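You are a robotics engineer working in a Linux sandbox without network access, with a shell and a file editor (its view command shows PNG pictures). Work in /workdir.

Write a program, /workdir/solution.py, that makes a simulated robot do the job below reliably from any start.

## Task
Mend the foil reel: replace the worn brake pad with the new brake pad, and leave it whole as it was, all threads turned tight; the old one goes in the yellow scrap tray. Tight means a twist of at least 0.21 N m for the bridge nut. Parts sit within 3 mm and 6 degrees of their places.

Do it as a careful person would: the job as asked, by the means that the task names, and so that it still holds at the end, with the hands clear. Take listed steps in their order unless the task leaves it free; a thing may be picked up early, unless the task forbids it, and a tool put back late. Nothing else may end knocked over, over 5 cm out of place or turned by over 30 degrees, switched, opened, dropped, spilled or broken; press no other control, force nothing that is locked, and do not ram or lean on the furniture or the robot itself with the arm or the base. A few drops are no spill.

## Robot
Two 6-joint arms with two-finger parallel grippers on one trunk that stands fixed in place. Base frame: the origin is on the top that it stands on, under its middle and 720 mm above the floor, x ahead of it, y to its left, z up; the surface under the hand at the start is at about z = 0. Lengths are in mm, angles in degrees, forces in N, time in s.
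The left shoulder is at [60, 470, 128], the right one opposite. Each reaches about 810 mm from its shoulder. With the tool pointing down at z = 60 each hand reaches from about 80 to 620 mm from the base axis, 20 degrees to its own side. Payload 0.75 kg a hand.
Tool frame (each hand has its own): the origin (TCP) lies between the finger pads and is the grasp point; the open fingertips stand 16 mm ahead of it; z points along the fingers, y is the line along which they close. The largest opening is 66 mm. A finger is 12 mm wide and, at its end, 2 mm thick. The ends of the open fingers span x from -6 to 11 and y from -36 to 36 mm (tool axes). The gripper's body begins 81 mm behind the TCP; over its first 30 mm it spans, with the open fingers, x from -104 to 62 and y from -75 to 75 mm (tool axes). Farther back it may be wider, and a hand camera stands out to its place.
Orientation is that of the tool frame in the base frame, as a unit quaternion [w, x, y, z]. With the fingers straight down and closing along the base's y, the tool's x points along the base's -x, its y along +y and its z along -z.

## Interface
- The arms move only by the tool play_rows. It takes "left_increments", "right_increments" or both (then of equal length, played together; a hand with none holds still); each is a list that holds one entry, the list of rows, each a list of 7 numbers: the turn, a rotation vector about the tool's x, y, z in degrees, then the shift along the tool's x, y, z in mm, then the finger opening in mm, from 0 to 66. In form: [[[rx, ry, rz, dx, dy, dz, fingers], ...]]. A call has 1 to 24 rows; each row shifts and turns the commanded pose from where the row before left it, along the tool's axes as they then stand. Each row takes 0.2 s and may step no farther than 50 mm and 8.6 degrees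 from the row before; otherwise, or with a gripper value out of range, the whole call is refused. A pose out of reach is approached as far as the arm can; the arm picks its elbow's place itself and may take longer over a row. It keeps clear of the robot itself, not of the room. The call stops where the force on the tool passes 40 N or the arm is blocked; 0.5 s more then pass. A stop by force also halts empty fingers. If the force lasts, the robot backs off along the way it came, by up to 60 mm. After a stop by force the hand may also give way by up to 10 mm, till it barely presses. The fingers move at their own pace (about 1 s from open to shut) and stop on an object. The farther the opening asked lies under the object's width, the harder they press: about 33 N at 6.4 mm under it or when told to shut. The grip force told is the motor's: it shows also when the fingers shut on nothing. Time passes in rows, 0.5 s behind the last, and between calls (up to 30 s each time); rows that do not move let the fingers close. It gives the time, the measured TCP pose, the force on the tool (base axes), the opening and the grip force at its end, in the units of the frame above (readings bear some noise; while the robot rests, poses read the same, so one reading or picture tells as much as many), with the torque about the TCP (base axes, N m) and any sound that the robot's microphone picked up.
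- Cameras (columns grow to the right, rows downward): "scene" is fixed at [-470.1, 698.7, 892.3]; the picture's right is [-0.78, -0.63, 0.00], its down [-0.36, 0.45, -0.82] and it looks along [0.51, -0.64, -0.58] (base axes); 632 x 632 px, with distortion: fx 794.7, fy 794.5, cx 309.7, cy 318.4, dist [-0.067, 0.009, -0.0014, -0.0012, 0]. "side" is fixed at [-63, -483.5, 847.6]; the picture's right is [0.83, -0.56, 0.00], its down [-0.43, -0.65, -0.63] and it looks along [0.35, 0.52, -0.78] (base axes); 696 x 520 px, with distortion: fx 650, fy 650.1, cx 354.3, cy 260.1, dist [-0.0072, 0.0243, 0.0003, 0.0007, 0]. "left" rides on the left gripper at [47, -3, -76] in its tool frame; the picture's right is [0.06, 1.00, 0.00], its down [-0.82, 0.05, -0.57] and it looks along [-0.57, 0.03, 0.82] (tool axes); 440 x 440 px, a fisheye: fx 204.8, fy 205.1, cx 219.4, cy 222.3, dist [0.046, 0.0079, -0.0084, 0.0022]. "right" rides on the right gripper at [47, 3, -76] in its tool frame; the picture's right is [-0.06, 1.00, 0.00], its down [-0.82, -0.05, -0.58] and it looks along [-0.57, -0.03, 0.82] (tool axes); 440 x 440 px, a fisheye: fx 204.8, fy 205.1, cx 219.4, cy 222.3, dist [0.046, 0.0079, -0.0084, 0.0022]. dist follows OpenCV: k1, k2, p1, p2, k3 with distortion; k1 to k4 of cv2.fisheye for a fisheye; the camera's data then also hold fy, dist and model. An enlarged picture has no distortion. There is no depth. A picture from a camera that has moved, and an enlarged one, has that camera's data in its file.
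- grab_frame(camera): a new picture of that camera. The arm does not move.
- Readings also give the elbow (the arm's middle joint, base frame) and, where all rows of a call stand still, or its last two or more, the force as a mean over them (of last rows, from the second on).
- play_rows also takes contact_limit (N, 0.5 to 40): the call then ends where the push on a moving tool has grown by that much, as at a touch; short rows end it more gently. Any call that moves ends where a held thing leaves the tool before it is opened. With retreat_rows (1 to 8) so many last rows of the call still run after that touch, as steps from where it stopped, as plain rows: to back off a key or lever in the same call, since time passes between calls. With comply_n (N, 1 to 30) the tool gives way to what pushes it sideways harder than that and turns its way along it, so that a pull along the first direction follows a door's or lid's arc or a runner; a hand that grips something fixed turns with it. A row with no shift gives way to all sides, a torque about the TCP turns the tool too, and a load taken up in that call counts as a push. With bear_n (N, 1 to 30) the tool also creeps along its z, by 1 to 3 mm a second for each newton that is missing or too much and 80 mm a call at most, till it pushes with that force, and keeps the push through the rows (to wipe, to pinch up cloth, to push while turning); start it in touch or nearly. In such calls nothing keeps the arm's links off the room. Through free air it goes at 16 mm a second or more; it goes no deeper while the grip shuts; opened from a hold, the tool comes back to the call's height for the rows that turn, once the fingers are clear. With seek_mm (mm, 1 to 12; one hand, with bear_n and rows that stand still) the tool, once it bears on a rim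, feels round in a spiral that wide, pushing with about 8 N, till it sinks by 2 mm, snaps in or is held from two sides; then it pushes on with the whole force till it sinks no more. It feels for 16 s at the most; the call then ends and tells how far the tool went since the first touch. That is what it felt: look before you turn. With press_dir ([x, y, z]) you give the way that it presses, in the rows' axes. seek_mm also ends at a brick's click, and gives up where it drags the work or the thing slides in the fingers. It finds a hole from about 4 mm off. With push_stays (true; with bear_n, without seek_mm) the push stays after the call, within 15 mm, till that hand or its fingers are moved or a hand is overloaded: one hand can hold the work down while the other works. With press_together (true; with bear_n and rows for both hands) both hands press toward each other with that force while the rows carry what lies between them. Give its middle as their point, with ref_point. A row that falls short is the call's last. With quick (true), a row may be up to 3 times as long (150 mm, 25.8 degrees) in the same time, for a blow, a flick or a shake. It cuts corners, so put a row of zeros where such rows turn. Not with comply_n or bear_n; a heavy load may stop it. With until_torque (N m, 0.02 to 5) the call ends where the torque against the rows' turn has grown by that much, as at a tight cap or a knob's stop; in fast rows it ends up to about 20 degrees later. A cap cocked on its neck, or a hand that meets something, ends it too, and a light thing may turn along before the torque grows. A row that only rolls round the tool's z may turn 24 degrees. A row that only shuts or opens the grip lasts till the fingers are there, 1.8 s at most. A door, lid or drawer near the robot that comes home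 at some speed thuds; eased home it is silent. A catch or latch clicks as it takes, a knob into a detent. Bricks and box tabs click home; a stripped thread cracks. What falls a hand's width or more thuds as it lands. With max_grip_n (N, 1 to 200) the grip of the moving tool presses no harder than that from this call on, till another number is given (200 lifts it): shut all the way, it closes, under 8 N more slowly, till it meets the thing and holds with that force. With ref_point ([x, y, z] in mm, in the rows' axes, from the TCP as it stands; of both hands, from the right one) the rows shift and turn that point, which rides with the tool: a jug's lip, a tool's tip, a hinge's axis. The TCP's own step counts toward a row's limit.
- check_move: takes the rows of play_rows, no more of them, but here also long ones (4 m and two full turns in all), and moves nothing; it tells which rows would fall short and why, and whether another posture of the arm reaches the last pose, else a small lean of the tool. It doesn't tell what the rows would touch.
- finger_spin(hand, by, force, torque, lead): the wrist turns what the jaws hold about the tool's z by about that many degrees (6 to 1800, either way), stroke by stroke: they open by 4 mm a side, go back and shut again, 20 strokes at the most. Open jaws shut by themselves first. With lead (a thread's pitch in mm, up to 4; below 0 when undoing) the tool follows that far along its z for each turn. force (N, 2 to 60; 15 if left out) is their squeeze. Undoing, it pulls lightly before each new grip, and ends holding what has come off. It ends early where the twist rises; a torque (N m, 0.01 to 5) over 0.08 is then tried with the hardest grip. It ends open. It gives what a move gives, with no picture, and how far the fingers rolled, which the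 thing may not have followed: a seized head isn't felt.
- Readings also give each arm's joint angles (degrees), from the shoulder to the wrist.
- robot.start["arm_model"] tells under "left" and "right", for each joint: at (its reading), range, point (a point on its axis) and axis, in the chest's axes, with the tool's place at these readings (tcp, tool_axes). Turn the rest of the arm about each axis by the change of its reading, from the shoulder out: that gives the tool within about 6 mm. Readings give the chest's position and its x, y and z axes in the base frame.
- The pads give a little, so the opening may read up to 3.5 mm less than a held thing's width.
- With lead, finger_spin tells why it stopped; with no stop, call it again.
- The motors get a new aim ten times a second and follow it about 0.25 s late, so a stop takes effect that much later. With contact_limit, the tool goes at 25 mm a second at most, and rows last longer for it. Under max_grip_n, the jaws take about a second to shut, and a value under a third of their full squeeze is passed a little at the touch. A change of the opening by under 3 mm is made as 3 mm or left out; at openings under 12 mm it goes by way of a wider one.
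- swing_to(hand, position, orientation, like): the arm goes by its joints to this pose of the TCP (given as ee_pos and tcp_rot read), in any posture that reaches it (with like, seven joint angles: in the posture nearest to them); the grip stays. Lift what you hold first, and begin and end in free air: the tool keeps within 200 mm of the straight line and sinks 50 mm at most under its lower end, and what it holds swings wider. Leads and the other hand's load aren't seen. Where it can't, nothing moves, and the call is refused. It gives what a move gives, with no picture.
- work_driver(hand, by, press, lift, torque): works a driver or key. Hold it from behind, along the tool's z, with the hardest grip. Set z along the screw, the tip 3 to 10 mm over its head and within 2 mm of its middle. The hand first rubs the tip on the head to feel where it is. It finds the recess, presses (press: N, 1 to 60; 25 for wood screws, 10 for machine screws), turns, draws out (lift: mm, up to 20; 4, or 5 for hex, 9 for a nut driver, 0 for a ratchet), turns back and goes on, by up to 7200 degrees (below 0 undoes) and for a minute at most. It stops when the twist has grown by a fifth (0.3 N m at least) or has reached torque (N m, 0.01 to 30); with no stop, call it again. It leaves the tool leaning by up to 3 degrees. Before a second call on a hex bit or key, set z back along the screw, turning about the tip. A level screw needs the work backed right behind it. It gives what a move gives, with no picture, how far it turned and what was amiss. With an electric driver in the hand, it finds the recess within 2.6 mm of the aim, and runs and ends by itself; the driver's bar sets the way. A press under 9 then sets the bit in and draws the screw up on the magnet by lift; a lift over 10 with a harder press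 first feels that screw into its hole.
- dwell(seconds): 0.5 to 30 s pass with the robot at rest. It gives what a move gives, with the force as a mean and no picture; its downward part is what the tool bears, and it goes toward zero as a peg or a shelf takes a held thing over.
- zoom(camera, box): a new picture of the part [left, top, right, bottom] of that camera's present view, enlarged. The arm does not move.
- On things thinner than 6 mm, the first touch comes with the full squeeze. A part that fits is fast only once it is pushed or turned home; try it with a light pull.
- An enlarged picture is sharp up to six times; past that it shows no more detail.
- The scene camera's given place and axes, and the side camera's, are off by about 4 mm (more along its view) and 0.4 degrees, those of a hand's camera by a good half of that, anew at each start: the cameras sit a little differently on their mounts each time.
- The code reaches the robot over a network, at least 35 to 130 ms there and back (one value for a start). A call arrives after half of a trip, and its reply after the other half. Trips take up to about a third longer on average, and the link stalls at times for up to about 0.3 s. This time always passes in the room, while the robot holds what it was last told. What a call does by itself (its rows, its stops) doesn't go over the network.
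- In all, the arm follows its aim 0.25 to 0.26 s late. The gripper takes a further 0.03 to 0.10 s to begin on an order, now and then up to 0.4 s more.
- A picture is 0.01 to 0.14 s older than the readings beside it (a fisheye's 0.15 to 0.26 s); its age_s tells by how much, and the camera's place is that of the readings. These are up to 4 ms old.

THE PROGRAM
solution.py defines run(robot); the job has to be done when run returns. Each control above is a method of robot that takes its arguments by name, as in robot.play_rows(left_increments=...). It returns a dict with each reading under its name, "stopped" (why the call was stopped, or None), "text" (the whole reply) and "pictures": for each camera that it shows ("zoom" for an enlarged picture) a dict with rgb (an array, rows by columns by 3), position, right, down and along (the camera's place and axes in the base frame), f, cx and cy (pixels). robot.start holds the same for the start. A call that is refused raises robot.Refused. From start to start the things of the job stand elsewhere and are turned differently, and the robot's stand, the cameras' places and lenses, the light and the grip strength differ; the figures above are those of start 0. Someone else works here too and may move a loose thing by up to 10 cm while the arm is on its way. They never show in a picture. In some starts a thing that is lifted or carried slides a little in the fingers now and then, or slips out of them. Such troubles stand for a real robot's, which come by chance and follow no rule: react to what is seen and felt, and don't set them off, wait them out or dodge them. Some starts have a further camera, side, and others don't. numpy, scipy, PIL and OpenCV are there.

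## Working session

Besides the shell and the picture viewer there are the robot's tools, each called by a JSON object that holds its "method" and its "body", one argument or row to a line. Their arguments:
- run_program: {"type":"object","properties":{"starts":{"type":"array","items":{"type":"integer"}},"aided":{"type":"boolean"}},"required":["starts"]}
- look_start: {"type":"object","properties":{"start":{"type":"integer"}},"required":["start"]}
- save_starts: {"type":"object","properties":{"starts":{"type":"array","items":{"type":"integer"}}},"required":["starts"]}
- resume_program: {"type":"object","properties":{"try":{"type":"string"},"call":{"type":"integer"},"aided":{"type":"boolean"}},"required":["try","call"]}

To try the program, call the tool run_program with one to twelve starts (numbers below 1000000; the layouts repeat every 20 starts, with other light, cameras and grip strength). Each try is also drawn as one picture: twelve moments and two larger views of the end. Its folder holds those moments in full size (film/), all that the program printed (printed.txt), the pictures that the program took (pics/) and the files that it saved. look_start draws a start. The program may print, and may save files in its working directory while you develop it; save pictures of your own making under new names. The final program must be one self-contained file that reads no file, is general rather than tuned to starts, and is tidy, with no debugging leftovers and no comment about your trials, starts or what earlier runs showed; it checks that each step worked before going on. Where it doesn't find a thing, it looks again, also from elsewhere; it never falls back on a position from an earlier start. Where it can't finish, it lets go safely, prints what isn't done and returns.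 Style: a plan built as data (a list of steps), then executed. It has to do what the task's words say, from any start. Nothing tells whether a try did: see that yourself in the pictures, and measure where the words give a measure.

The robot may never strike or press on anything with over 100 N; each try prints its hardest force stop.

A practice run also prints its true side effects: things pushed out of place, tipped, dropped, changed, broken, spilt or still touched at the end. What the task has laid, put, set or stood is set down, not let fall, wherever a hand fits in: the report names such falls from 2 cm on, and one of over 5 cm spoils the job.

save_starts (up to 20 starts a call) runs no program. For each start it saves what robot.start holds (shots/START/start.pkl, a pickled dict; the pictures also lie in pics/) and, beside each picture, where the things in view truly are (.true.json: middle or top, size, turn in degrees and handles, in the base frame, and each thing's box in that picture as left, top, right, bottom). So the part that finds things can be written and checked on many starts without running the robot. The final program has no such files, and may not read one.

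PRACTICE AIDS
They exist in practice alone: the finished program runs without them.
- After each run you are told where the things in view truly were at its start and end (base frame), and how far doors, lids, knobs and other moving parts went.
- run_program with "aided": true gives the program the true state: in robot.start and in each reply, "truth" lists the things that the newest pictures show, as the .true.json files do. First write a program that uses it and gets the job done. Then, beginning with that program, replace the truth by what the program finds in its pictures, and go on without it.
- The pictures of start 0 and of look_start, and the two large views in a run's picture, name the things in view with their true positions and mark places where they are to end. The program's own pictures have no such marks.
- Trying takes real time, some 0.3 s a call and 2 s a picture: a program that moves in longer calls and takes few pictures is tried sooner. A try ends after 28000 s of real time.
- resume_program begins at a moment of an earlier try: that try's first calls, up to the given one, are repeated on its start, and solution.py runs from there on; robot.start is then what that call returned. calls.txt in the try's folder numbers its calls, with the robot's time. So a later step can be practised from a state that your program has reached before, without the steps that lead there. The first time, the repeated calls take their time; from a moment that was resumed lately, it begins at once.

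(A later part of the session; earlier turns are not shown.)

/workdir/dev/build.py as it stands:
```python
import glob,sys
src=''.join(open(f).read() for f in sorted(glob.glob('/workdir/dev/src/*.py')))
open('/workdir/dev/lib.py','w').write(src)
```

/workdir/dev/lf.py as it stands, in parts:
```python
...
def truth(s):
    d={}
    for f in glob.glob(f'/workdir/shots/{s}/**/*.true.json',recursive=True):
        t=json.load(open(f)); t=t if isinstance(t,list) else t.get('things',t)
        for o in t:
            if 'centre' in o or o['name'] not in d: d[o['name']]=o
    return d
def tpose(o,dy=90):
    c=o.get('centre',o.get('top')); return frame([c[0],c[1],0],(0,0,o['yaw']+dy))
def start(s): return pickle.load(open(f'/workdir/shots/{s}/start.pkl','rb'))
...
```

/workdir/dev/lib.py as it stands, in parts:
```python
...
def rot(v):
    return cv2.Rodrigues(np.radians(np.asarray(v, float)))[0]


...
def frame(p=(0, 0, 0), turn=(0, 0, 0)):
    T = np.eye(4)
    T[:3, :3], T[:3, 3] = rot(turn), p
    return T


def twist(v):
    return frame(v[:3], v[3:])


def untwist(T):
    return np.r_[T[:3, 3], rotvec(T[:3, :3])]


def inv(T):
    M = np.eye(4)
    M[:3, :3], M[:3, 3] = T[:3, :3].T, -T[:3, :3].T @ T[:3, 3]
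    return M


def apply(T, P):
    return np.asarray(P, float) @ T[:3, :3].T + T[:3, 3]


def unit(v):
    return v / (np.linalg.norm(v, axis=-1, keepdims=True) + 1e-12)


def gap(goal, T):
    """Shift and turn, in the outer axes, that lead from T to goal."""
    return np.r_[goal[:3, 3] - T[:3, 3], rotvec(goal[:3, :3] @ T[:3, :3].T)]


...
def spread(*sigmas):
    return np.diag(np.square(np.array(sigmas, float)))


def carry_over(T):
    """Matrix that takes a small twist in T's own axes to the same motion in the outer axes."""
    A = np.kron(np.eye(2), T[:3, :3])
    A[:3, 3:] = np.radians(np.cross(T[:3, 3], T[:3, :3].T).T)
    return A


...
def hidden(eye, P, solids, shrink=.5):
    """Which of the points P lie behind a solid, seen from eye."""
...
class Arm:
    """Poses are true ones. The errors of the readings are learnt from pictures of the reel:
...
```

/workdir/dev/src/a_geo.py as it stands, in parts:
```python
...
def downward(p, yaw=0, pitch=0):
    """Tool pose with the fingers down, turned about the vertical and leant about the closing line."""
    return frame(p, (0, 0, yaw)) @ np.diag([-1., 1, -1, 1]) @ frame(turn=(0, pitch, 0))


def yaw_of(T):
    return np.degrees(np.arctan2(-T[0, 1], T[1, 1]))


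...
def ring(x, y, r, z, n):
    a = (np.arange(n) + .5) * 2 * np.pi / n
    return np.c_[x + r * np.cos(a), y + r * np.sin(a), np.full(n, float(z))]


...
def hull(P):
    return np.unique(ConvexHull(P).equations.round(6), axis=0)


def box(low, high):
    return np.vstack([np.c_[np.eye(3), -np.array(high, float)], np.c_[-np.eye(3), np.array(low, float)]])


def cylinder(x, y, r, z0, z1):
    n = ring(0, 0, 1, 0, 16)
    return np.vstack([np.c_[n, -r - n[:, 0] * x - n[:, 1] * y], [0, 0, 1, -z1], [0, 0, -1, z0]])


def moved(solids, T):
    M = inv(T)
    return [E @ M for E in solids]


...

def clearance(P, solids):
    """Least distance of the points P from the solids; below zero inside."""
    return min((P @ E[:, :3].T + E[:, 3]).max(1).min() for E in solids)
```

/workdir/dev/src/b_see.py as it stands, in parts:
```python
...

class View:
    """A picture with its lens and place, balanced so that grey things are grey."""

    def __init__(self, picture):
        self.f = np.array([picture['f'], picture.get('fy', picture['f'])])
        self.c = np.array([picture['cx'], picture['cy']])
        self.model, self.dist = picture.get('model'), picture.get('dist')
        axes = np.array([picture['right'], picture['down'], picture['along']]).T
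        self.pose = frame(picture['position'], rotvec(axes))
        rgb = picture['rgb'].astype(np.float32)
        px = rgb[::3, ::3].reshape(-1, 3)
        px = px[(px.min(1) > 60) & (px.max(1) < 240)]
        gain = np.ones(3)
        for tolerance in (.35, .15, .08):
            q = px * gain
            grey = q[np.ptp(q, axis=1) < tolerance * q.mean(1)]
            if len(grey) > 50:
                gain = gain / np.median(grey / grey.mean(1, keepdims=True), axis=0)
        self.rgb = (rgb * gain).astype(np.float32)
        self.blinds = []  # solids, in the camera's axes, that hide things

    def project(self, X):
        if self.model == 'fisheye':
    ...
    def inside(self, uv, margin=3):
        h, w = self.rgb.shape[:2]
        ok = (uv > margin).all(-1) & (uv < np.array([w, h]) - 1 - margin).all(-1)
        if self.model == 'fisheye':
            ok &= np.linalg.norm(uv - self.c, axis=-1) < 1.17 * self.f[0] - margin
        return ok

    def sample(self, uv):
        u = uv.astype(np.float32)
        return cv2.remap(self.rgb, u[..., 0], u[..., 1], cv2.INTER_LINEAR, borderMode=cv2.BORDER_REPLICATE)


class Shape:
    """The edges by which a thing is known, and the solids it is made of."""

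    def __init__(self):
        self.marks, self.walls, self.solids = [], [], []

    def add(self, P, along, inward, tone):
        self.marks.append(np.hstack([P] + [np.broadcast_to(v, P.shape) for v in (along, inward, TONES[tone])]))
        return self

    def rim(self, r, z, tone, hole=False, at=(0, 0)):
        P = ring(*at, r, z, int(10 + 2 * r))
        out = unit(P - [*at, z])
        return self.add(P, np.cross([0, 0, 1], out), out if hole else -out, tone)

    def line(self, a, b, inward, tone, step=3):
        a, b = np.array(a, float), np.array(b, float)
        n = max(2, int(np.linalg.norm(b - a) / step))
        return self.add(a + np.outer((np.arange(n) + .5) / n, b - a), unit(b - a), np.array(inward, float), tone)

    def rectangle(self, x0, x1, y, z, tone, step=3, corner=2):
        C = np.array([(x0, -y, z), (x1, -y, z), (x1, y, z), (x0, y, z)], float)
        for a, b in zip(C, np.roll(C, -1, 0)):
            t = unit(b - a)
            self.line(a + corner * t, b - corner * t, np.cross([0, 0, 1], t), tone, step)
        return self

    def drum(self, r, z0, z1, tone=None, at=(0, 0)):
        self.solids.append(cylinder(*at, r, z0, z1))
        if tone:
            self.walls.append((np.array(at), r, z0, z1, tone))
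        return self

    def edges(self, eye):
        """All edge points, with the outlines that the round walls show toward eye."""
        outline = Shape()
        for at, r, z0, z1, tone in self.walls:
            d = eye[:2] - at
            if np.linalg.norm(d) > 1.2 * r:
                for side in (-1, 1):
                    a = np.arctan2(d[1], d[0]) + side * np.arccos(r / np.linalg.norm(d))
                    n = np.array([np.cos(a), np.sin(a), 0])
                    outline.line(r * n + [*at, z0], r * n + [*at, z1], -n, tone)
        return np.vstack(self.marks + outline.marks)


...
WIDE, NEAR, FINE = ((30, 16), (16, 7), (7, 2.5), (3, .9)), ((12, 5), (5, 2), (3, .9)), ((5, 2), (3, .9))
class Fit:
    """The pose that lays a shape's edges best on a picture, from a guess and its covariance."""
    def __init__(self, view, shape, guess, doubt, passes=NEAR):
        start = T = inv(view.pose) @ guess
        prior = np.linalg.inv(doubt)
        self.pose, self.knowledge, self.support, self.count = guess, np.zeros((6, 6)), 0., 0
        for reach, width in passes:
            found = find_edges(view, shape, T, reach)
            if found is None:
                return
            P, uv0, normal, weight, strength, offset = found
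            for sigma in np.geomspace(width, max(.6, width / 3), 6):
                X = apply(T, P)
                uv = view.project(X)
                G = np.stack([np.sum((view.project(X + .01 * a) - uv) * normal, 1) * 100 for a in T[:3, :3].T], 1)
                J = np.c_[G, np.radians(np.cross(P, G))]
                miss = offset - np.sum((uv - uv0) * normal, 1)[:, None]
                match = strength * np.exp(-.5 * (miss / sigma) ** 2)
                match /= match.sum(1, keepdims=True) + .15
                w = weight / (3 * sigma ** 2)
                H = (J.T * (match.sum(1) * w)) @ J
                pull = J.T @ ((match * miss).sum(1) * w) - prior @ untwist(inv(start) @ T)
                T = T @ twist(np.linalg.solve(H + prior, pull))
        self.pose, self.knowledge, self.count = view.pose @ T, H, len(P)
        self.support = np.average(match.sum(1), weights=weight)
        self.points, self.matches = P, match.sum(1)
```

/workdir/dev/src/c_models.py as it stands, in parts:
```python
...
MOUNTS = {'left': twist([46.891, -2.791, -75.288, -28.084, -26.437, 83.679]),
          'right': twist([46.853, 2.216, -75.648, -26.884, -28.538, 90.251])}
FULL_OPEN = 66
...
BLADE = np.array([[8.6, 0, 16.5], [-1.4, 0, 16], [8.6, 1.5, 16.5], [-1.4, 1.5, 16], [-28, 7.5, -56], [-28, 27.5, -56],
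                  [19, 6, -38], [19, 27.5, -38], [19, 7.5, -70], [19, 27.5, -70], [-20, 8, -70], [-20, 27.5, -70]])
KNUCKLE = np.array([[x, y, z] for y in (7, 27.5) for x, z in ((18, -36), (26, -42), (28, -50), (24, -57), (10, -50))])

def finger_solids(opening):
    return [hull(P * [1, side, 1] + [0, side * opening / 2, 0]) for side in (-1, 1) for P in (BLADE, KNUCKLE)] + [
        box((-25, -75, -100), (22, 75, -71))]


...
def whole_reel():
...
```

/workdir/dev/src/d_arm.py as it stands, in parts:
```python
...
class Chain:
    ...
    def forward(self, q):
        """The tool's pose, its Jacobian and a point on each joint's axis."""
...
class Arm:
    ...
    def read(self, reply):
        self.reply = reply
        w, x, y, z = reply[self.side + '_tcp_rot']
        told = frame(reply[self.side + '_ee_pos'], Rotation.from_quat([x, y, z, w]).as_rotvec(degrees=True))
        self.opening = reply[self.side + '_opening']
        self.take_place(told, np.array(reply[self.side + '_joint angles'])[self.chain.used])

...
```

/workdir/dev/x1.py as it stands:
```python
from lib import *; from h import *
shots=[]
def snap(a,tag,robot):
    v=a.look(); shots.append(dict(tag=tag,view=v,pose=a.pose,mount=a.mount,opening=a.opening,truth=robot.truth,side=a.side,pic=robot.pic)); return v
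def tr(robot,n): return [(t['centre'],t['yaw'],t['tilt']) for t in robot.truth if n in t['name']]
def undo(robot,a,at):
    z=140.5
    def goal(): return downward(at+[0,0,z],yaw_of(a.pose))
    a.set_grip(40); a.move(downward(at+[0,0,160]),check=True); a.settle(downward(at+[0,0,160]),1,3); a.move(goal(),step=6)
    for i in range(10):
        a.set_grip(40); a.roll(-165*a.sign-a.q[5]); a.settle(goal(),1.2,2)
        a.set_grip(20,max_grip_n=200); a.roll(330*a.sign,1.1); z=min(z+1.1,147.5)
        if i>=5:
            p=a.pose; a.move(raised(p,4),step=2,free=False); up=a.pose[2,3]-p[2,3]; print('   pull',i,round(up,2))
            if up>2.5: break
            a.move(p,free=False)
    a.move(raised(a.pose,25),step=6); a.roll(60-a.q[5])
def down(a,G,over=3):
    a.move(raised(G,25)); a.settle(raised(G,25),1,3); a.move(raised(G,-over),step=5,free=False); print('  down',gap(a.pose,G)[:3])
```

View /workdir/pics/lf.png

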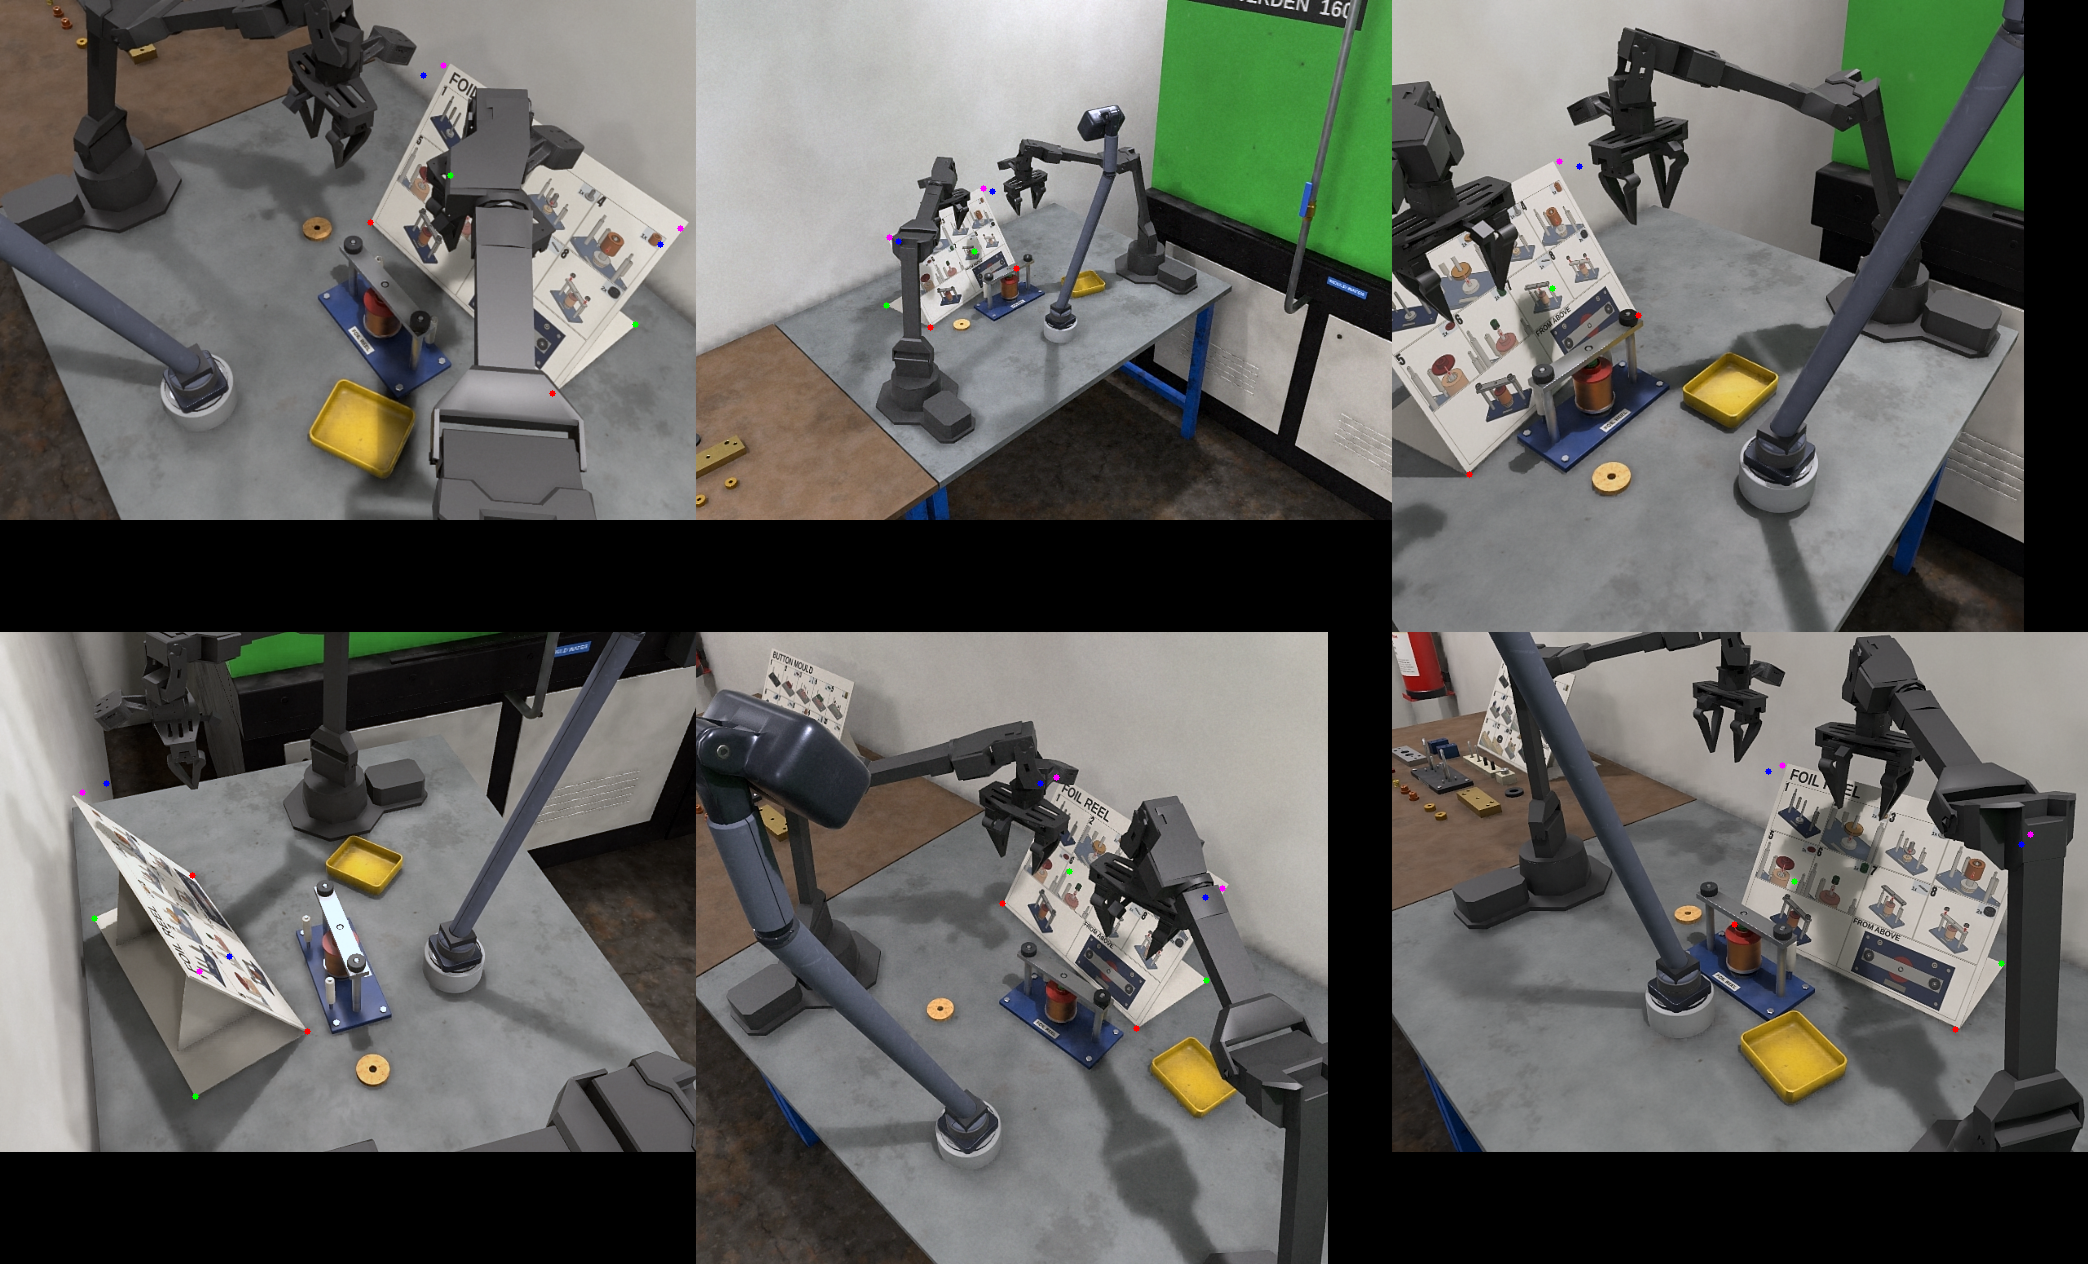

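```bash
cd /workdir; python - <<'E'
s=open('dev/src/b_see.py').read()
s=s.replace('''        self.blinds = []  # solids, in the camera's axes, that hide things
''','''        self.blinds = []  # solids, in the camera's axes, that hide things
        self.doubt = FIXED_CAMERA  # covariance of the pose, in the camera's axes
''')
s=s.replace('''class View:''','''FIXED_CAMERA, PLACED_CAMERA = spread(4, 4, 7, .4, .4, .4), spread(1.5, 1.5, 1.5, .25, .25, .25)


class View:''')
s=s.replace('''    def sample(self, uv):
        u = uv.astype(np.float32)
''','''    def doubt_at(self, place):
        """The covariance that the camera's own gives to a thing seen at place, in the thing's axes."""
        A = carry_over(inv(place) @ self.pose)
        return A @ self.doubt @ A.T

    def open_field(self):
        """For each fourth pixel, whether it is in the picture and not behind a blind."""
        h, w = self.rgb.shape[:2]
        field = self.inside(np.stack(np.meshgrid(np.arange(0, w, 4), np.arange(0, h, 4)), -1) + 2).astype(np.uint8)
        if self.blinds:
            rays = 500 * unit(np.stack(np.meshgrid(*[np.tan(np.linspace(-1.25, 1.25, 140))] * 2, [1.]), -1).reshape(-1, 3))
            for u, v in self.project(rays[hidden(np.zeros(3), rays, self.blinds, -1)]) // 4:
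                cv2.circle(field, (int(u), int(v)), 1, 0, -1)
        return field.astype(bool)

    def sample(self, uv):
        u = uv.astype(np.float32)
''')
s+='''

def outline_score(view, outline, places, step):
    """For each place (x, y, z, yaw), how plainly the outline shows there, and how much of it is in view."""
    E = np.vstack(outline.marks)
    E = E[np.linspace(0, len(E) - 1, 44).astype(int)]
    P = np.vstack([E[:, :3] + .8 * step * E[:, 6:9], E[:, :3] - .8 * step * E[:, 6:9]])
    field, to_camera = view.open_field(), inv(view.pose)
    score, share = np.zeros(len(places)), np.zeros(len(places))
    for yaw in np.unique(places[:, 3]):
        chosen = np.flatnonzero(places[:, 3] == yaw)
        X = (places[chosen, :3] @ to_camera[:3, :3].T)[:, None] + apply(to_camera, P @ rot((0, 0, yaw)).T)
        uv = view.project(X.astype(np.float32))
        cell = np.clip(uv // 4, 0, np.array(field.shape[::-1]) - 1).astype(int)
        seen = np.logical_and(*np.split(field[cell[..., 1], cell[..., 0]] & (X[..., 2] > 5), 2, 1))
        inner, outer = np.split(view.sample(uv), 2, 1)
        change = np.where(E[:, 9:].any(1), np.einsum('nkc,kc->nk', inner - outer, E[:, 9:]),
                          .58 * np.linalg.norm(inner - outer, axis=2))
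        contrast = change / ((inner + outer).mean(2) / 2 + 25)
        score[chosen] = (seen * contrast / np.hypot(contrast, .2)).mean(1)
        share[chosen] = seen.mean(1)
    return score, share


def search(views, thing, low, high, tries=6):
    """The likeliest upright pose of a thing between the corners low and high, and how well it fits."""
    axes = [np.arange(a, b + 1, thing.step) for a, b in zip(low, high)] + [[0.], thing.yaws]
    places = np.stack(np.meshgrid(*axes), -1).reshape(-1, 4)
    score, share = np.sum([outline_score(view, thing.outline, places, thing.step) for view in views], 0)
    score, found = score / (share + .4), [(0., None)]
    turn = np.ptp(thing.yaws) / max(1, len(thing.yaws) - 1) / 2 + .01
    for _ in range(tries):
        x, y, _, yaw = places[score.argmax()]
        score[(np.hypot(*(places[:, :2] - (x, y)).T) < 2.5 * thing.step) & (np.abs(places[:, 3] - yaw) <= 4 * turn)] = -1
        found.append(fit_upright(views, thing, frame((x, y, 0), (0, 0, yaw)), spread(thing.step, thing.step, .3, .1, .1, turn)))
    return max(found, key=lambda pair: pair[0])


def fit_upright(views, thing, guess, doubt):
    """Fit a thing that stands on the table to several views; gives how well it fits, and its pose."""
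    fits = [Fit(view, thing.shape, guess, doubt + view.doubt_at(guess), WIDE) for view in views]
    shares = np.array([min(1, fit.count / thing.shape.size() * 1.6) for fit in fits])
    weights = shares * np.array([fit.support for fit in fits]) ** 6 + 1e-12
    offsets = np.array([untwist(inv(guess) @ fit.pose) for fit in fits])
    pose = guess @ twist(np.average(offsets, 0, weights) * [1, 1, 0, 0, 0, 1])
    return shares @ [fit.support for fit in fits] / max(1, shares.sum()), pose
'''
s=s.replace('''    def edges(self, eye):''','''    def size(self):
        return sum(map(len, self.marks))

    def edges(self, eye):''')
open('dev/src/b_see.py','w').write(s)
s=open('dev/src/c_models.py').read()
s+='''

def leaflet_face():
    shape, foot, top = Shape(), np.array([-96.5, 0, 2]), np.array([46, 0, 264])
    up, half = unit(top - foot), np.array([0, 210, 0])
    shape.line(foot - half, foot + half, up, 'light', 8)
    for side in (-1, 1):
        shape.line(foot + side * half, top + side * half, (0, -side, 0), 'light', 8)
    return shape.line(top - half, top + half, -up, 'light', 16)


class Thing:
    """Something on the table. The outline is what a search for it goes by, in steps of the given length."""

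    def __init__(self, name, shape, outline, step, yaws=(0.,)):
        self.name, self.shape, self.outline, self.step, self.yaws = name, shape, outline, step, np.array(yaws, float)
        self.pose = None


def fixtures():
    tray = Shape().rectangle(-50, 50, 60, 28, 'yellow', 5, 9)
    return [Thing('reel', whole_reel(), Shape().rectangle(-50, 50, 108, 7.5, 'blue'), 12, range(-90, 90, 10)),
            Thing('leaflet', leaflet_face(), leaflet_face(), 18, range(-64, 65, 8)),
            Thing('tray', tray, tray, 10, range(-90, 90, 15)),
            Thing('new pad', Shape().drum(25, 0, 9).rim(25, 9, 'warm').rim(25, 0, 'warm').rim(5.75, 9, 'warm', True), Shape().rim(25, 5, 'warm'), 6)]
'''
open('dev/src/c_models.py','w').write(s)
E
python dev/build.py; cat > dev/ts.py <<'E'
from lf import *
import time
sel=[int(a) for a in sys.argv[2:]] or range(20); cams=sys.argv[1].split(',')
for s in sel:
    st=start(s); d=truth(s); V=[View(st['pictures'][c]) for c in cams if c in st['pictures']]; out=f'{s:3d} {len(V)}'
    for th,n in zip(fixtures(),('bridge bar','leaflet','yellow scrap tray','new brake pad')):
        t=time.time(); q,P=search(V,th,(0,-340),(760 if th.name=='leaflet' else 560,340)); g=gap(P,tpose(d[n]))
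        yaw=(g[5]+90)%180-90 if th.name!='new pad' else 0
        out+=f' | {th.name[:4]} {q:.2f} {g[0]:5.0f}{g[1]:5.0f}{yaw:5.1f} {time.time()-t:.1f}s'+('  ' if np.hypot(*g[:2])<20 else '!!')
        if th.name=='reel':
            for v in V:
                f=Fit(v,th.shape,P,v.doubt_at(P),WIDE)
                if f.support>.5: v.pose=P@inv(f.pose)@v.pose; v.doubt=PLACED_CAMERA
    print(out,flush=True)
E
python dev/ts.py scene,side; python dev/ts.py scene
```

```text
  0 2 | reel 0.71    -2   -6 -0.1 3.6s   | leaf 0.59     4   -5  0.4 1.6s   | tray 0.71    -5   -6 -0.2 2.4s   | new  0.65    -2   -6  0.0 0.9s  
  1 2 | reel 0.73     4    5  0.1 3.5s   | leaf 0.52     6    3 -0.5 1.7s   | tray 0.54     3    8  0.2 2.7s   | new  0.71     4    5  0.0 0.7s  
  2 2 | reel 0.73     3   -2  0.1 3.3s   | leaf 0.57     5   -2  0.0 1.5s   | tray 0.70     1   -2  0.2 2.3s   | new  0.69     2   -2  0.0 0.7s  
  3 2 | reel 0.57     1   -8  0.4 2.9s   | leaf 0.26  -214 -388-15.1 1.4s!! | tray 0.57    -5   -1  0.3 2.6s   | new  0.43    -1   -9  0.0 1.1s  
  4 2 | reel 0.63    -1   -3 -0.3 3.7s   | leaf 0.55    -4   -2 -0.7 1.8s   | tray 0.50   -14   -3  5.6 2.6s   | new  0.71    -1   -4  0.0 0.9s  
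  5 2 | reel 0.67     3   -6 -0.5 3.4s   | leaf 0.57     1   -3 -0.2 1.7s   | tray 0.65    -7    3  1.0 2.8s   | new  0.62     2   -6  0.0 0.9s  
  6 2 | reel 0.65    13   -2 -0.2 3.4s   | leaf 0.58    14   -1 -0.1 1.8s   | tray 0.45    -7   -4 87.4 2.7s   | new  0.60    14   -1  0.0 1.0s  
  7 2 | reel 0.69    -2    7 -0.0 3.8s   | leaf 0.58     0    7  0.2 1.9s   | tray 0.69    -5   10 -0.1 2.7s   | new  0.37    -2    7  0.0 0.9s  
  8 2 | reel 0.71    13   10 -0.0 3.1s   | leaf 0.51    17    9  0.5 1.6s   | tray 0.54     6   13  2.7 2.5s   | new  0.66    13   11  0.0 1.1s  
  9 2 | reel 0.68     6   -8 -0.0 3.1s   | leaf 0.58     7   -7  0.2 1.7s   | tray 0.51     4   -7  0.3 2.5s   | new  0.63     6   -8  0.0 0.9s  
 10 2 | reel 0.64     2   -4 -0.2 2.8s   | leaf 0.57    -0   -0  0.5 1.4s   | tray 0.45    -2   -0  0.2 2.0s   | new  0.67     4   -3  0.0 0.7s  
 11 2 | reel 0.73     4   -1  0.1 2.4s   | leaf 0.48     4   -0  0.4 1.2s   | tray 0.76    -0    0  0.4 2.1s   | new  0.63     3   -1  0.0 0.7s  
 12 2 | reel 0.66    -4    1  0.1 2.9s   | leaf 0.69     1    3 -0.4 1.4s   | tray 0.43     1   -6 -0.4 2.1s   | new  0.64    -1   -1  0.0 0.7s  
 13 2 | reel 0.72     6   -5  0.1 2.5s   | leaf 0.63     7   -4  0.1 1.5s   | tray 0.78    -0    2  0.3 2.4s   | new  0.76     5   -4  0.0 0.9s  
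 14 2 | reel 0.69     5    3 -0.3 3.1s   | leaf 0.25   317  337-14.3 1.4s!! | tray 0.48   -15   12 89.7 1.8s   | new  0.45     5    3  0.0 0.7s  
 15 2 | reel 0.70     5   -3 -0.1 2.8s   | leaf 0.71     4   -1  0.3 1.5s   | tray 0.56    -4    2 -1.1 1.9s   | new  0.73     4   -2  0.0 0.8s  
 16 2 | reel 0.73     3    8  0.0 2.9s   | leaf 0.57     7    7  0.1 1.6s   | tray 0.47     0   31-89.5 1.9s!! | new  0.70     3    8  0.0 0.7s  
 17 2 | reel 0.71     3    3  0.0 2.4s   | leaf 0.61     2    7  0.1 1.3s   | tray 0.69     1    3 -0.1 2.0s   | new  0.70     2    2  0.0 0.7s  
 18 2 | reel 0.70     5    4  0.1 2.8s   | leaf 0.27  -226  263  7.9 1.2s!! | tray 0.50     2    2 -0.4 1.8s   | new  0.47     4    5  0.0 0.6s  
 19 2 | reel 0.64     7    3  0.0 2.3s   | leaf 0.59     5    5  0.5 1.2s   | tray 0.52     3    5  0.3 1.7s   | new  0.74     7    5  0.0 0.6s  
  0 1 | reel 0.69    -2  -15 -0.6 1.1s   | leaf 0.59     1  -18 -0.3 0.5s   | tray 0.82    -6  -12 -0.5 0.9s   | new  0.70    -1  -15  0.0 0.3s  
  1 1 | reel 0.76     5    9  0.4 1.1s   | leaf 0.59     7    8 -0.6 0.5s   | tray 0.40     4    6  0.5 0.8s   | new  0.69     4    9  0.0 0.3s  
  2 1 | reel 0.71     2   -6 -0.1 1.0s   | leaf 0.58     3   -6 -0.3 0.6s   | tray 0.74     0   -3  0.2 0.8s   | new  0.71     2   -5  0.0 0.3s  
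  3 1 | reel 0.70     1   -8  0.4 1.1s   | leaf 0.31   197 -263-30.2 0.5s!! | tray 0.52   -12   -8  0.8 0.8s   | new  0.68    -0   -9  0.0 0.3s  
  4 1 | reel 0.61     0   -5 -0.9 1.3s   | leaf 0.56    -3   -7 -1.4 0.5s   | tray 0.49   -19    0  1.0 1.0s   | new  0.76     0   -4  0.0 0.4s  
  5 1 | reel 0.68     5   -4 -0.5 1.0s   | leaf 0.64     4   -2 -0.3 0.5s   | tray 0.66    -5    3  1.7 0.9s   | new  0.65     5   -3  0.0 0.4s  
  6 1 | reel 0.63    15   -3 -0.2 1.4s   | leaf 0.61    14    0  0.1 0.7s   | tray 0.40    -2  -11-89.0 1.1s   | new  0.65    15   -2  0.0 0.4s  
  7 1 | reel 0.70    -8    8 -0.1 1.4s   | leaf 0.36    96  -25  0.1 0.7s!! | tray 0.80   -11   14 -0.3 1.0s   | new  0.59    -7    9  0.0 0.4s  
  8 1 | reel 0.74    15   12 -0.0 1.5s   | leaf 0.59    19   15  0.3 0.7s!! | tray 0.61     7    7  0.7 1.0s   | new  0.68    16   13  0.0 0.4s!!
  9 1 | reel 0.67     6   -8  0.1 1.5s   | leaf 0.61     7   -8  0.2 0.7s   | tray 0.49     5   -6  0.5 1.0s   | new  0.61     6   -9  0.0 0.3s  
 10 1 | reel 0.68     1   -7 -0.4 1.1s   | leaf 0.42    81  412 46.6 0.6s!! | tray 0.38    41    3 -1.0 0.8s!! | new  0.74     3   -6  0.0 0.3s  
 11 1 | reel 0.72     8   -2  0.1 1.1s   | leaf 0.54     8    0  0.3 0.6s   | tray 0.80     4    4  0.3 0.9s   | new  0.60     5   -0  0.0 0.3s  
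 12 1 | reel 0.61     0   -4  0.4 1.1s   | leaf 0.72     2   -2 -0.2 0.5s   | tray 0.23    -9  236 52.2 0.9s!! | new  0.63     2   -4  0.0 0.4s  
 13 1 | reel 0.73     5   -1  0.0 1.3s   | leaf 0.66     7   -1 -0.1 0.5s   | tray 0.82     0    4  0.3 1.0s   | new  0.73     5   -1  0.0 0.5s  
 14 1 | reel 0.67     7    0 -0.5 1.4s   | leaf 0.64     6    5 -1.4 0.6s   | tray 0.56   -16    9 89.5 0.9s   | new  0.35   -92    4  0.0 0.3s!!
 15 1 | reel 0.71     1   -3  0.0 1.1s   | leaf 0.68     1   -2  0.4 0.5s   | tray 0.60   -11  -11 89.1 0.8s   | new  0.70    -0   -3  0.0 0.3s  
 16 1 | reel 0.74     2    9  0.1 1.1s   | leaf 0.71     4    9 -0.2 0.6s   | tray 0.49     3   31-89.6 0.8s!! | new  0.65     1    9  0.0 0.3s  
 17 1 | reel 0.75     5    5  0.1 1.1s   | leaf 0.51     6    5  0.1 0.5s   | tray 0.71     2    2 -0.0 0.8s   | new  0.73     4    6  0.0 0.3s  
 18 1 | reel 0.69     5    1 -0.0 1.4s   | leaf 0.57     3   -3 -1.0 0.7s   | tray 0.64     0   -3 -0.6 1.1s   | new  0.30  -267 -157  0.0 0.5s!!
 19 1 | reel 0.60     4   -9 -0.7 1.1s   | leaf 0.60     0   -4  0.3 0.6s   | tray 0.60    -2   -4 -0.3 1.1s   | new  0.70     8   -8  0.0 0.3s  
```

```bash
cd /workdir; python - <<'E'
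import re
s=open('dev/src/a_geo.py').read()
s=s.replace("import time\n","import functools\nimport itertools\nimport time\n")
a=s.index('def clearance('); s=s[:a]+'''def stacked(solids):
    """The solids' planes in one array, filled up with repeats."""
    return np.array([np.resize(E, (max(map(len, solids)), 4)) for E in solids], np.float32)


def clearance(balls, planes):
    """Least distance of the balls (x, y, z, radius) from the stacked solids; below zero inside."""
    flat = planes.reshape(-1, 4)
    d = (flat[:, :3] @ balls[:, :3].T.astype(np.float32) + flat[:, 3:]).reshape(*planes.shape[:2], -1)
    return (d.max(1).min(0) - balls[:, 3]).min()


def as_balls(P, radius=0.):
    return np.c_[P, np.full(len(P), radius)]


def mirrored(P):
    return np.vstack([P, np.array(P) * [1, -1, 1]]).astype(float)


def corners(low, high):
    return np.array(list(itertools.product(*zip(low, high))), float)
'''
s=s.replace('''def yaw_of(T):
    return np.degrees(np.arctan2(-T[0, 1], T[1, 1]))
''','''def spun(T, angle):
    return T @ frame(turn=(0, 0, angle))


def yaw_of(T):
    return np.degrees(np.arctan2(-T[0, 1], T[1, 1]))


def wrapped(angle):
    return (angle + 180) % 360 - 180
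''')
open('dev/src/a_geo.py','w').write(s)

s=open('dev/src/b_see.py').read()
s=s.replace('''    """The edges by which a thing is known, and the solids it is made of."""

    def __init__(self):
        self.marks, self.walls, self.solids = [], [], []
''','''    """The edges by which a thing is known, the solids it is made of, and balls that fill its slender parts."""

    def __init__(self):
        self.marks, self.walls, self.solids, self.balls = [], [], [], []
''')
s=s.replace('''        self.solids.append(cylinder(*at, r, z0, z1))
        if tone:
            self.walls.append((np.array(at), r, z0, z1, tone))
        return self
''','''        self.solids.append(cylinder(*at, r, z0, z1))
        self.balls.append(as_balls(ring(*at, r, z1, int(5 + r / 2))))
        self.balls += [[*at, z, r] for z in np.arange(z1 - r, z0, -max(r, 6))[:-1]]
        if tone:
            self.walls.append((np.array(at), r, z0, z1, tone))
        return self

    def block(self, x, y, z0, z1):
        self.solids.append(box((-x, -y, z0), (x, y, z1)))
        self.balls.append(as_balls(np.vstack(Shape().rectangle(-x, x, y, z1, 'any', 10, -4).marks)[:, :3]))
        return self
''')
s=s.replace('''    def size(self):
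''','''    def join(self, other, T):
        self.solids += moved(other.solids, T)
        return self

    def size(self):
''')
s=s.replace('''        self.points, self.matches = P, match.sum(1)
''','''        self.points, self.matches = P, match.sum(1)  #D
''')
a=s.index('def search(')
s=s[:a]+'''def search(views, thing, low, high, taken=(), tries=6):
    """How well the likeliest upright pose of a thing between the corners low and high fits, and that pose."""
    axes = [np.arange(a, b + 1, thing.step) for a, b in zip(low, high)] + [[0.], thing.yaws]
    places = np.stack(np.meshgrid(*axes), -1).reshape(-1, 4)
    for other in taken:
        places = places[other.distance(places[:, :2]) > .5 * thing.radius]
    if len(places) == 0:
        return 0., None
    score, share = np.sum([outline_score(view, thing.outline, places, thing.step) for view in views], 0)
    score, found = score / (share + .4), []
    turn = np.ptp(thing.yaws) / max(1, len(thing.yaws) - 1) / 2 + .01
    for _ in range(tries):
        x, y, _, yaw = places[score.argmax()]
        near = np.hypot(*(places[:, :2] - (x, y)).T) < 2.5 * thing.step
        score[near & (np.abs(places[:, 3] - yaw) <= 4 * turn)] = -1
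        doubt = spread(thing.step, thing.step, .3, .1, .1, turn)
        found.append(fit_upright(views, thing.shape, frame((x, y, 0), (0, 0, yaw)), doubt))
    return max(found, key=lambda pair: pair[0])


def fit_upright(views, shape, guess, doubt):
    """Fit a shape that stands on the table; gives how well it fits in the two best views, and its pose."""
    fits = [Fit(view, shape, guess, doubt + view.doubt_at(guess), WIDE) for view in views]
    merit = np.array([fit.support * min(1, fit.count / shape.size() / .5) for fit in fits])
    offsets = np.array([untwist(inv(guess) @ fit.pose) for fit in fits])
    middle = offsets[merit.argmax()]
    merit[np.linalg.norm(offsets[:, :2] - middle[:2], axis=1) > 15] = 0
    pose = guess @ twist(np.average(offsets, 0, merit ** 6 + 1e-12) * [1, 1, 0, 0, 0, 1])
    return np.sort(merit)[-2:].mean(), pose
'''
open('dev/src/b_see.py','w').write(s)

s=open('dev/src/c_models.py').read()
a=s.index('def finger_solids(')
s=s[:a]+'''FINGER = np.vstack([BLADE, KNUCKLE])
HAND_BODY = (corners((-14, -75, -83), (12, 75, -74)),                                                 # rail
             mirrored([(x, y, z) for x, y in ((-31, 20), (-21, 75), (20, 75), (37, 20)) for z in (-83.5, -104)]),
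             np.vstack([apply(MOUNTS['left'], corners((-8, -8, -17), (8, 8, 0))) * [1, 0, 1] + [0, y, 0]
                        for y in (-11, 11)]),                                                          # camera
             mirrored([(x, 23, z) for x, z in ((-30, -106), (-104, -98), (-116, -122), (-78, -143), (-30, -138))]),
             np.vstack([ring(0, 0, 40, z, 8) for z in (-104, -150, -190, -228)]))                      # wrist
FINGERTIP = 16


def fingers(opening, *pieces):
    return [P * [1, side, 1] + [0, side * opening / 2, 0] for side in (-1, 1) for P in pieces]


@functools.lru_cache(None)
def finger_solids(opening):
    return [hull(P) for P in fingers(opening, BLADE, KNUCKLE)] + [box((-25, -75, -100), (22, 75, -71))]


@functools.lru_cache(None)
def hand_body(opening):
    pieces = fingers(opening, FINGER) + list(HAND_BODY)
    return as_balls(np.vstack(pieces)), [hull(P) for P in pieces]


# The reel's frame stands on the table under the spindle, with y along the bridge.
STUD_Y, STUD_TOP, SPINDLE_TOP, NUT_HOME, NUT_LOOSE, THREAD_PITCH = 80, 135.5, 121, 122, 130, 1.25


def stand_shape():
    """What stays of the reel when all loose parts are off: plate, label, bolts, rollers, posts, spindle."""
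    shape = Shape().rectangle(-50.3, 50.3, 108.5, 7.5, 'blue').rectangle(-46.3, -32.7, 26.4, 8, 'light', 2.5, 1)
    for side in (-1, 1):
        for x in (-39.3, 39.3):
            shape.rim(5.4, 10, 'unblue', at=(x, side * 97.4))
        roller, post = (37.9, side * 66.1), (0, side * STUD_Y)
        shape.drum(6.8, 30, 83.6, 'light', roller).rim(6.8, 83.6, 'light', at=roller).drum(3, 83.6, 88, at=roller)
        shape.drum(7, 10, 112, 'any', post).drum(4, 112, STUD_TOP, at=post)
    return shape.block(50.3, 108.5, -1, 7.5).drum(23, 7, 18).drum(5, 18, 108).drum(3.7, 104, SPINDLE_TOP)


def whole_reel():
    shape = stand_shape()
    for side in (-1, 1):
        at = (0, side * STUD_Y)
        shape.drum(13.5, 122, 135, at=at).rim(13.5, 135, 'dark', at=at).rim(13.5, 122, 'dark', at=at)
    shape.rectangle(-15, 15, 95, 122, 'any', 4).rim(5.7, 122, 'light', True).block(15, 95, 112, 122)
    return shape.drum(27, 32, 82).drum(29, 27, 32).drum(29, 82, 86).rim(29.4, 85.2, 'red')


def leaflet_shape():
    shape, foot, top, half = Shape(), np.array([-96.5, 0, 2]), np.array([46, 0, 264]), np.array([0, 210, 0])
    shape.line(foot - half, foot + half, unit(top - foot), 'light', 8)
    for side in (-1, 1):
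        shape.line(foot + side * half, top + side * half, (0, -side, 0), 'light', 8)
    shape.line(top - half, top + half, unit(foot - top), 'light', 12)
    shape.balls.append(as_balls(np.vstack(shape.marks)[:, :3]))
    shape.solids.append(hull(mirrored([foot + half, top + half, (-96.5, 210, -1), (96.5, 210, -1)])))
    return shape


def tray_shape():
    shape = Shape().rectangle(-50, 50, 60, 28, 'yellow', 4, 9)
    shape.balls.append(as_balls(np.vstack(Shape().rectangle(-48, 48, 58, 26, 'any', 5).marks)[:, :3], 2))
    return shape


class Thing:
    """Something on the table. A search for it goes by its outline, in steps of the given length and over
    the given yaws. Its footprint is a rectangle (half) grown by radius."""

    def __init__(self, name, shape, outline, step, yaws=(0,), half=(0, 0), radius=0):
        self.name, self.shape, self.outline, self.step, self.yaws = name, shape, outline, step, np.array(yaws, float)
        self.half, self.radius, self.pose = np.array(half), radius, None

    def distance(self, xy):
        local = (xy - self.pose[:2, 3]) @ self.pose[:2, :2]
        return np.linalg.norm(np.maximum(np.abs(local) - self.half, 0), axis=-1) - self.radius


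class Part(Thing):
    """A loose part of the reel, with its origin under its middle. seat is its place in the reel's frame, mouth the
    height of the tip that it slides onto, width what the fingers span, grip their tips' height over its bottom."""

    spins = sorted(range(-180, 180, 10), key=abs)
    leans = [(pitch, 0) for pitch in (0, 8, -8, 14, -14, 17, -17, 21, -21, 26, -26, 32, -32, 38, -38)]

    def __init__(self, name, shape, outline, radius, height, seat, width, grip, mouth=SPINDLE_TOP, spare=16):
        super().__init__(name, shape, outline, max(3, radius / 5), radius=radius)
        self.height, self.seat, self.width, self.grip, self.mouth = height, frame(seat), width, grip, mouth
        self.open = min(FULL_OPEN, width + spare)
        self.where = 'reel'  # or 'table', 'tray', 'hand', or None when it is lost
        self.hold = None     # its pose in the tool's frame

    def hold_for(self, pitch, roll):
        lowest = 5 * abs(np.sin(np.radians(pitch))) + self.width / 2 * abs(np.sin(np.radians(roll)))
        tool = downward((0, 0, self.grip + lowest), 0, pitch) @ frame(turn=(roll, 0, 0))
        return inv(tool @ frame((0 if isinstance(self, Nut) else -1.5, 0, -FINGERTIP)))


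class Bar(Part):
    spins = (90, -90)
    leans = sorted(itertools.product((0, 12, -12, 24, -24, 36, -36, 45, -45), (0, 4, -4, 8, -8)),
                   key=lambda lean: abs(lean[0]) + 6 * abs(lean[1]))

    def __init__(self):
        outline = Shape().rectangle(-15, 15, 95, 10, 'any', 4)
        shape = Shape().rectangle(-15, 15, 95, 10, 'any', 4).block(15, 95, 0, 10).rim(5.7, 10, 'any', True)
        for side in (-1, 1):
            shape.rim(4.6, 10, 'any', True, (0, side * STUD_Y))
        super().__init__('bridge bar', shape, outline, 15, 10, (0, 0, 112), 30, 1.5, STUD_TOP, 20)
        self.half, self.step, self.yaws = np.array([0, 80]), 7, np.arange(-90., 90, 6)


class Nut(Part):
    def __init__(self, name, side):
        shape = Shape().drum(13.5, 0, 13).rim(13.6, 13, 'dark').rim(13.6, 0, 'dark').rim(4.2, 13, 'light', True)
        super().__init__(name, shape, Shape().rim(14, 6, 'dark'), 14, 13, (0, side * STUD_Y, NUT_LOOSE), 28, 5, STUD_TOP)


def pad(name, tone):
    shape = Shape().drum(25, 0, 9).rim(25, 9, tone).rim(25, 0, tone).rim(5.75, 9, tone, True)
    return Part(name, shape, Shape().rim(25, 5, tone), 25, 9, (0, 0, 18), 50, 2, spare=9)


def all_parts():
    hub = Shape().drum(29, 0, 5).drum(12, 5, 52).rim(29.1, 5, 'any').rim(12, 51.5, 'any').rim(5.6, 53, 'light', True)
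    roll = Shape().drum(27, 0, 50).rim(27, 50, 'warm').rim(27, 0, 'warm').rim(12.55, 50, 'light', True)
    flange = Shape().drum(29, 0, 4).drum(14, 4, 14).rim(29.1, 4, 'red').rim(13.9, 14, 'any').rim(5.6, 14, 'red', True)
    spring = Shape().drum(9.4, 0, 15).rim(9.4, 15, 'green').rim(9.4, 0, 'green').rim(5.5, 15, 'green', True)
    parts = [pad('worn pad', 'any'), pad('new pad', 'warm'),
             Part('hub', hub, Shape().rim(29, 5, 'any'), 29, 53, (0, 0, 27), 24, 30),
             Part('foil roll', roll, Shape().rim(27, 50, 'warm'), 27, 50, (0, 0, 32), 54, 30, 80),
             Part('flange', flange, Shape().rim(29, 4, 'red'), 29, 14, (0, 0, 82), 28, 6.5),
             Part('spring', spring, Shape().rim(9.5, 9, 'green'), 9.5, 15, (0, 0, 96), 19, 4),
             Bar(), Nut('left nut', 1), Nut('right nut', -1)]
    return {part.name: part for part in parts}
'''
open('dev/src/c_models.py','w').write(s)
E
python dev/build.py; python - <<'E'
import sys; sys.path.insert(0,'/workdir/dev')
from lf import *
class R: start=start(0)
a=Arm(R,'left'); print(a.chain.limits, a.chain.axes, a.chain.points); a=Arm(R,'right'); print(a.chain.axes)
t=time.time()
for i in range(100): a.chain.forward(a.q)
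print((time.time()-t)*10,'ms')
print([len(E) for E in hand_body(60)[1]], len(hand_body(60)[0]), len(np.vstack(stand_shape().balls)))
E
```

```text
[[-175.  175.]
 [-104.   70.]
 [   2.  178.]
 [-175.  175.]
 [-105.  126.]
 [-175.  175.]] [[ 0.    0.   -1.  ]
 [ 0.87  0.49  0.  ]
 [ 0.87  0.49  0.  ]
 [-0.46  0.82 -0.34]
 [ 0.87  0.49 -0.  ]
 [ 0.01 -0.02  1.  ]] [[ 59.81 470.12  80.  ]
 [ 59.81 470.12 128.  ]
 [141.07 325.66 385.1 ]
 [233.34 161.89 453.5 ]
 [279.37  80.01 487.8 ]
 [278.17  82.01 383.  ]]
[[ 0.    0.    1.  ]
 [-0.77  0.64  0.  ]
 [-0.77  0.64  0.  ]
 [ 0.63  0.74  0.23]
 [-0.77  0.64  0.  ]
 [-0.01 -0.01 -1.  ]]
0.2513313293457031 ms
[18, 18, 6, 10, 8, 7, 10] 126 211
```

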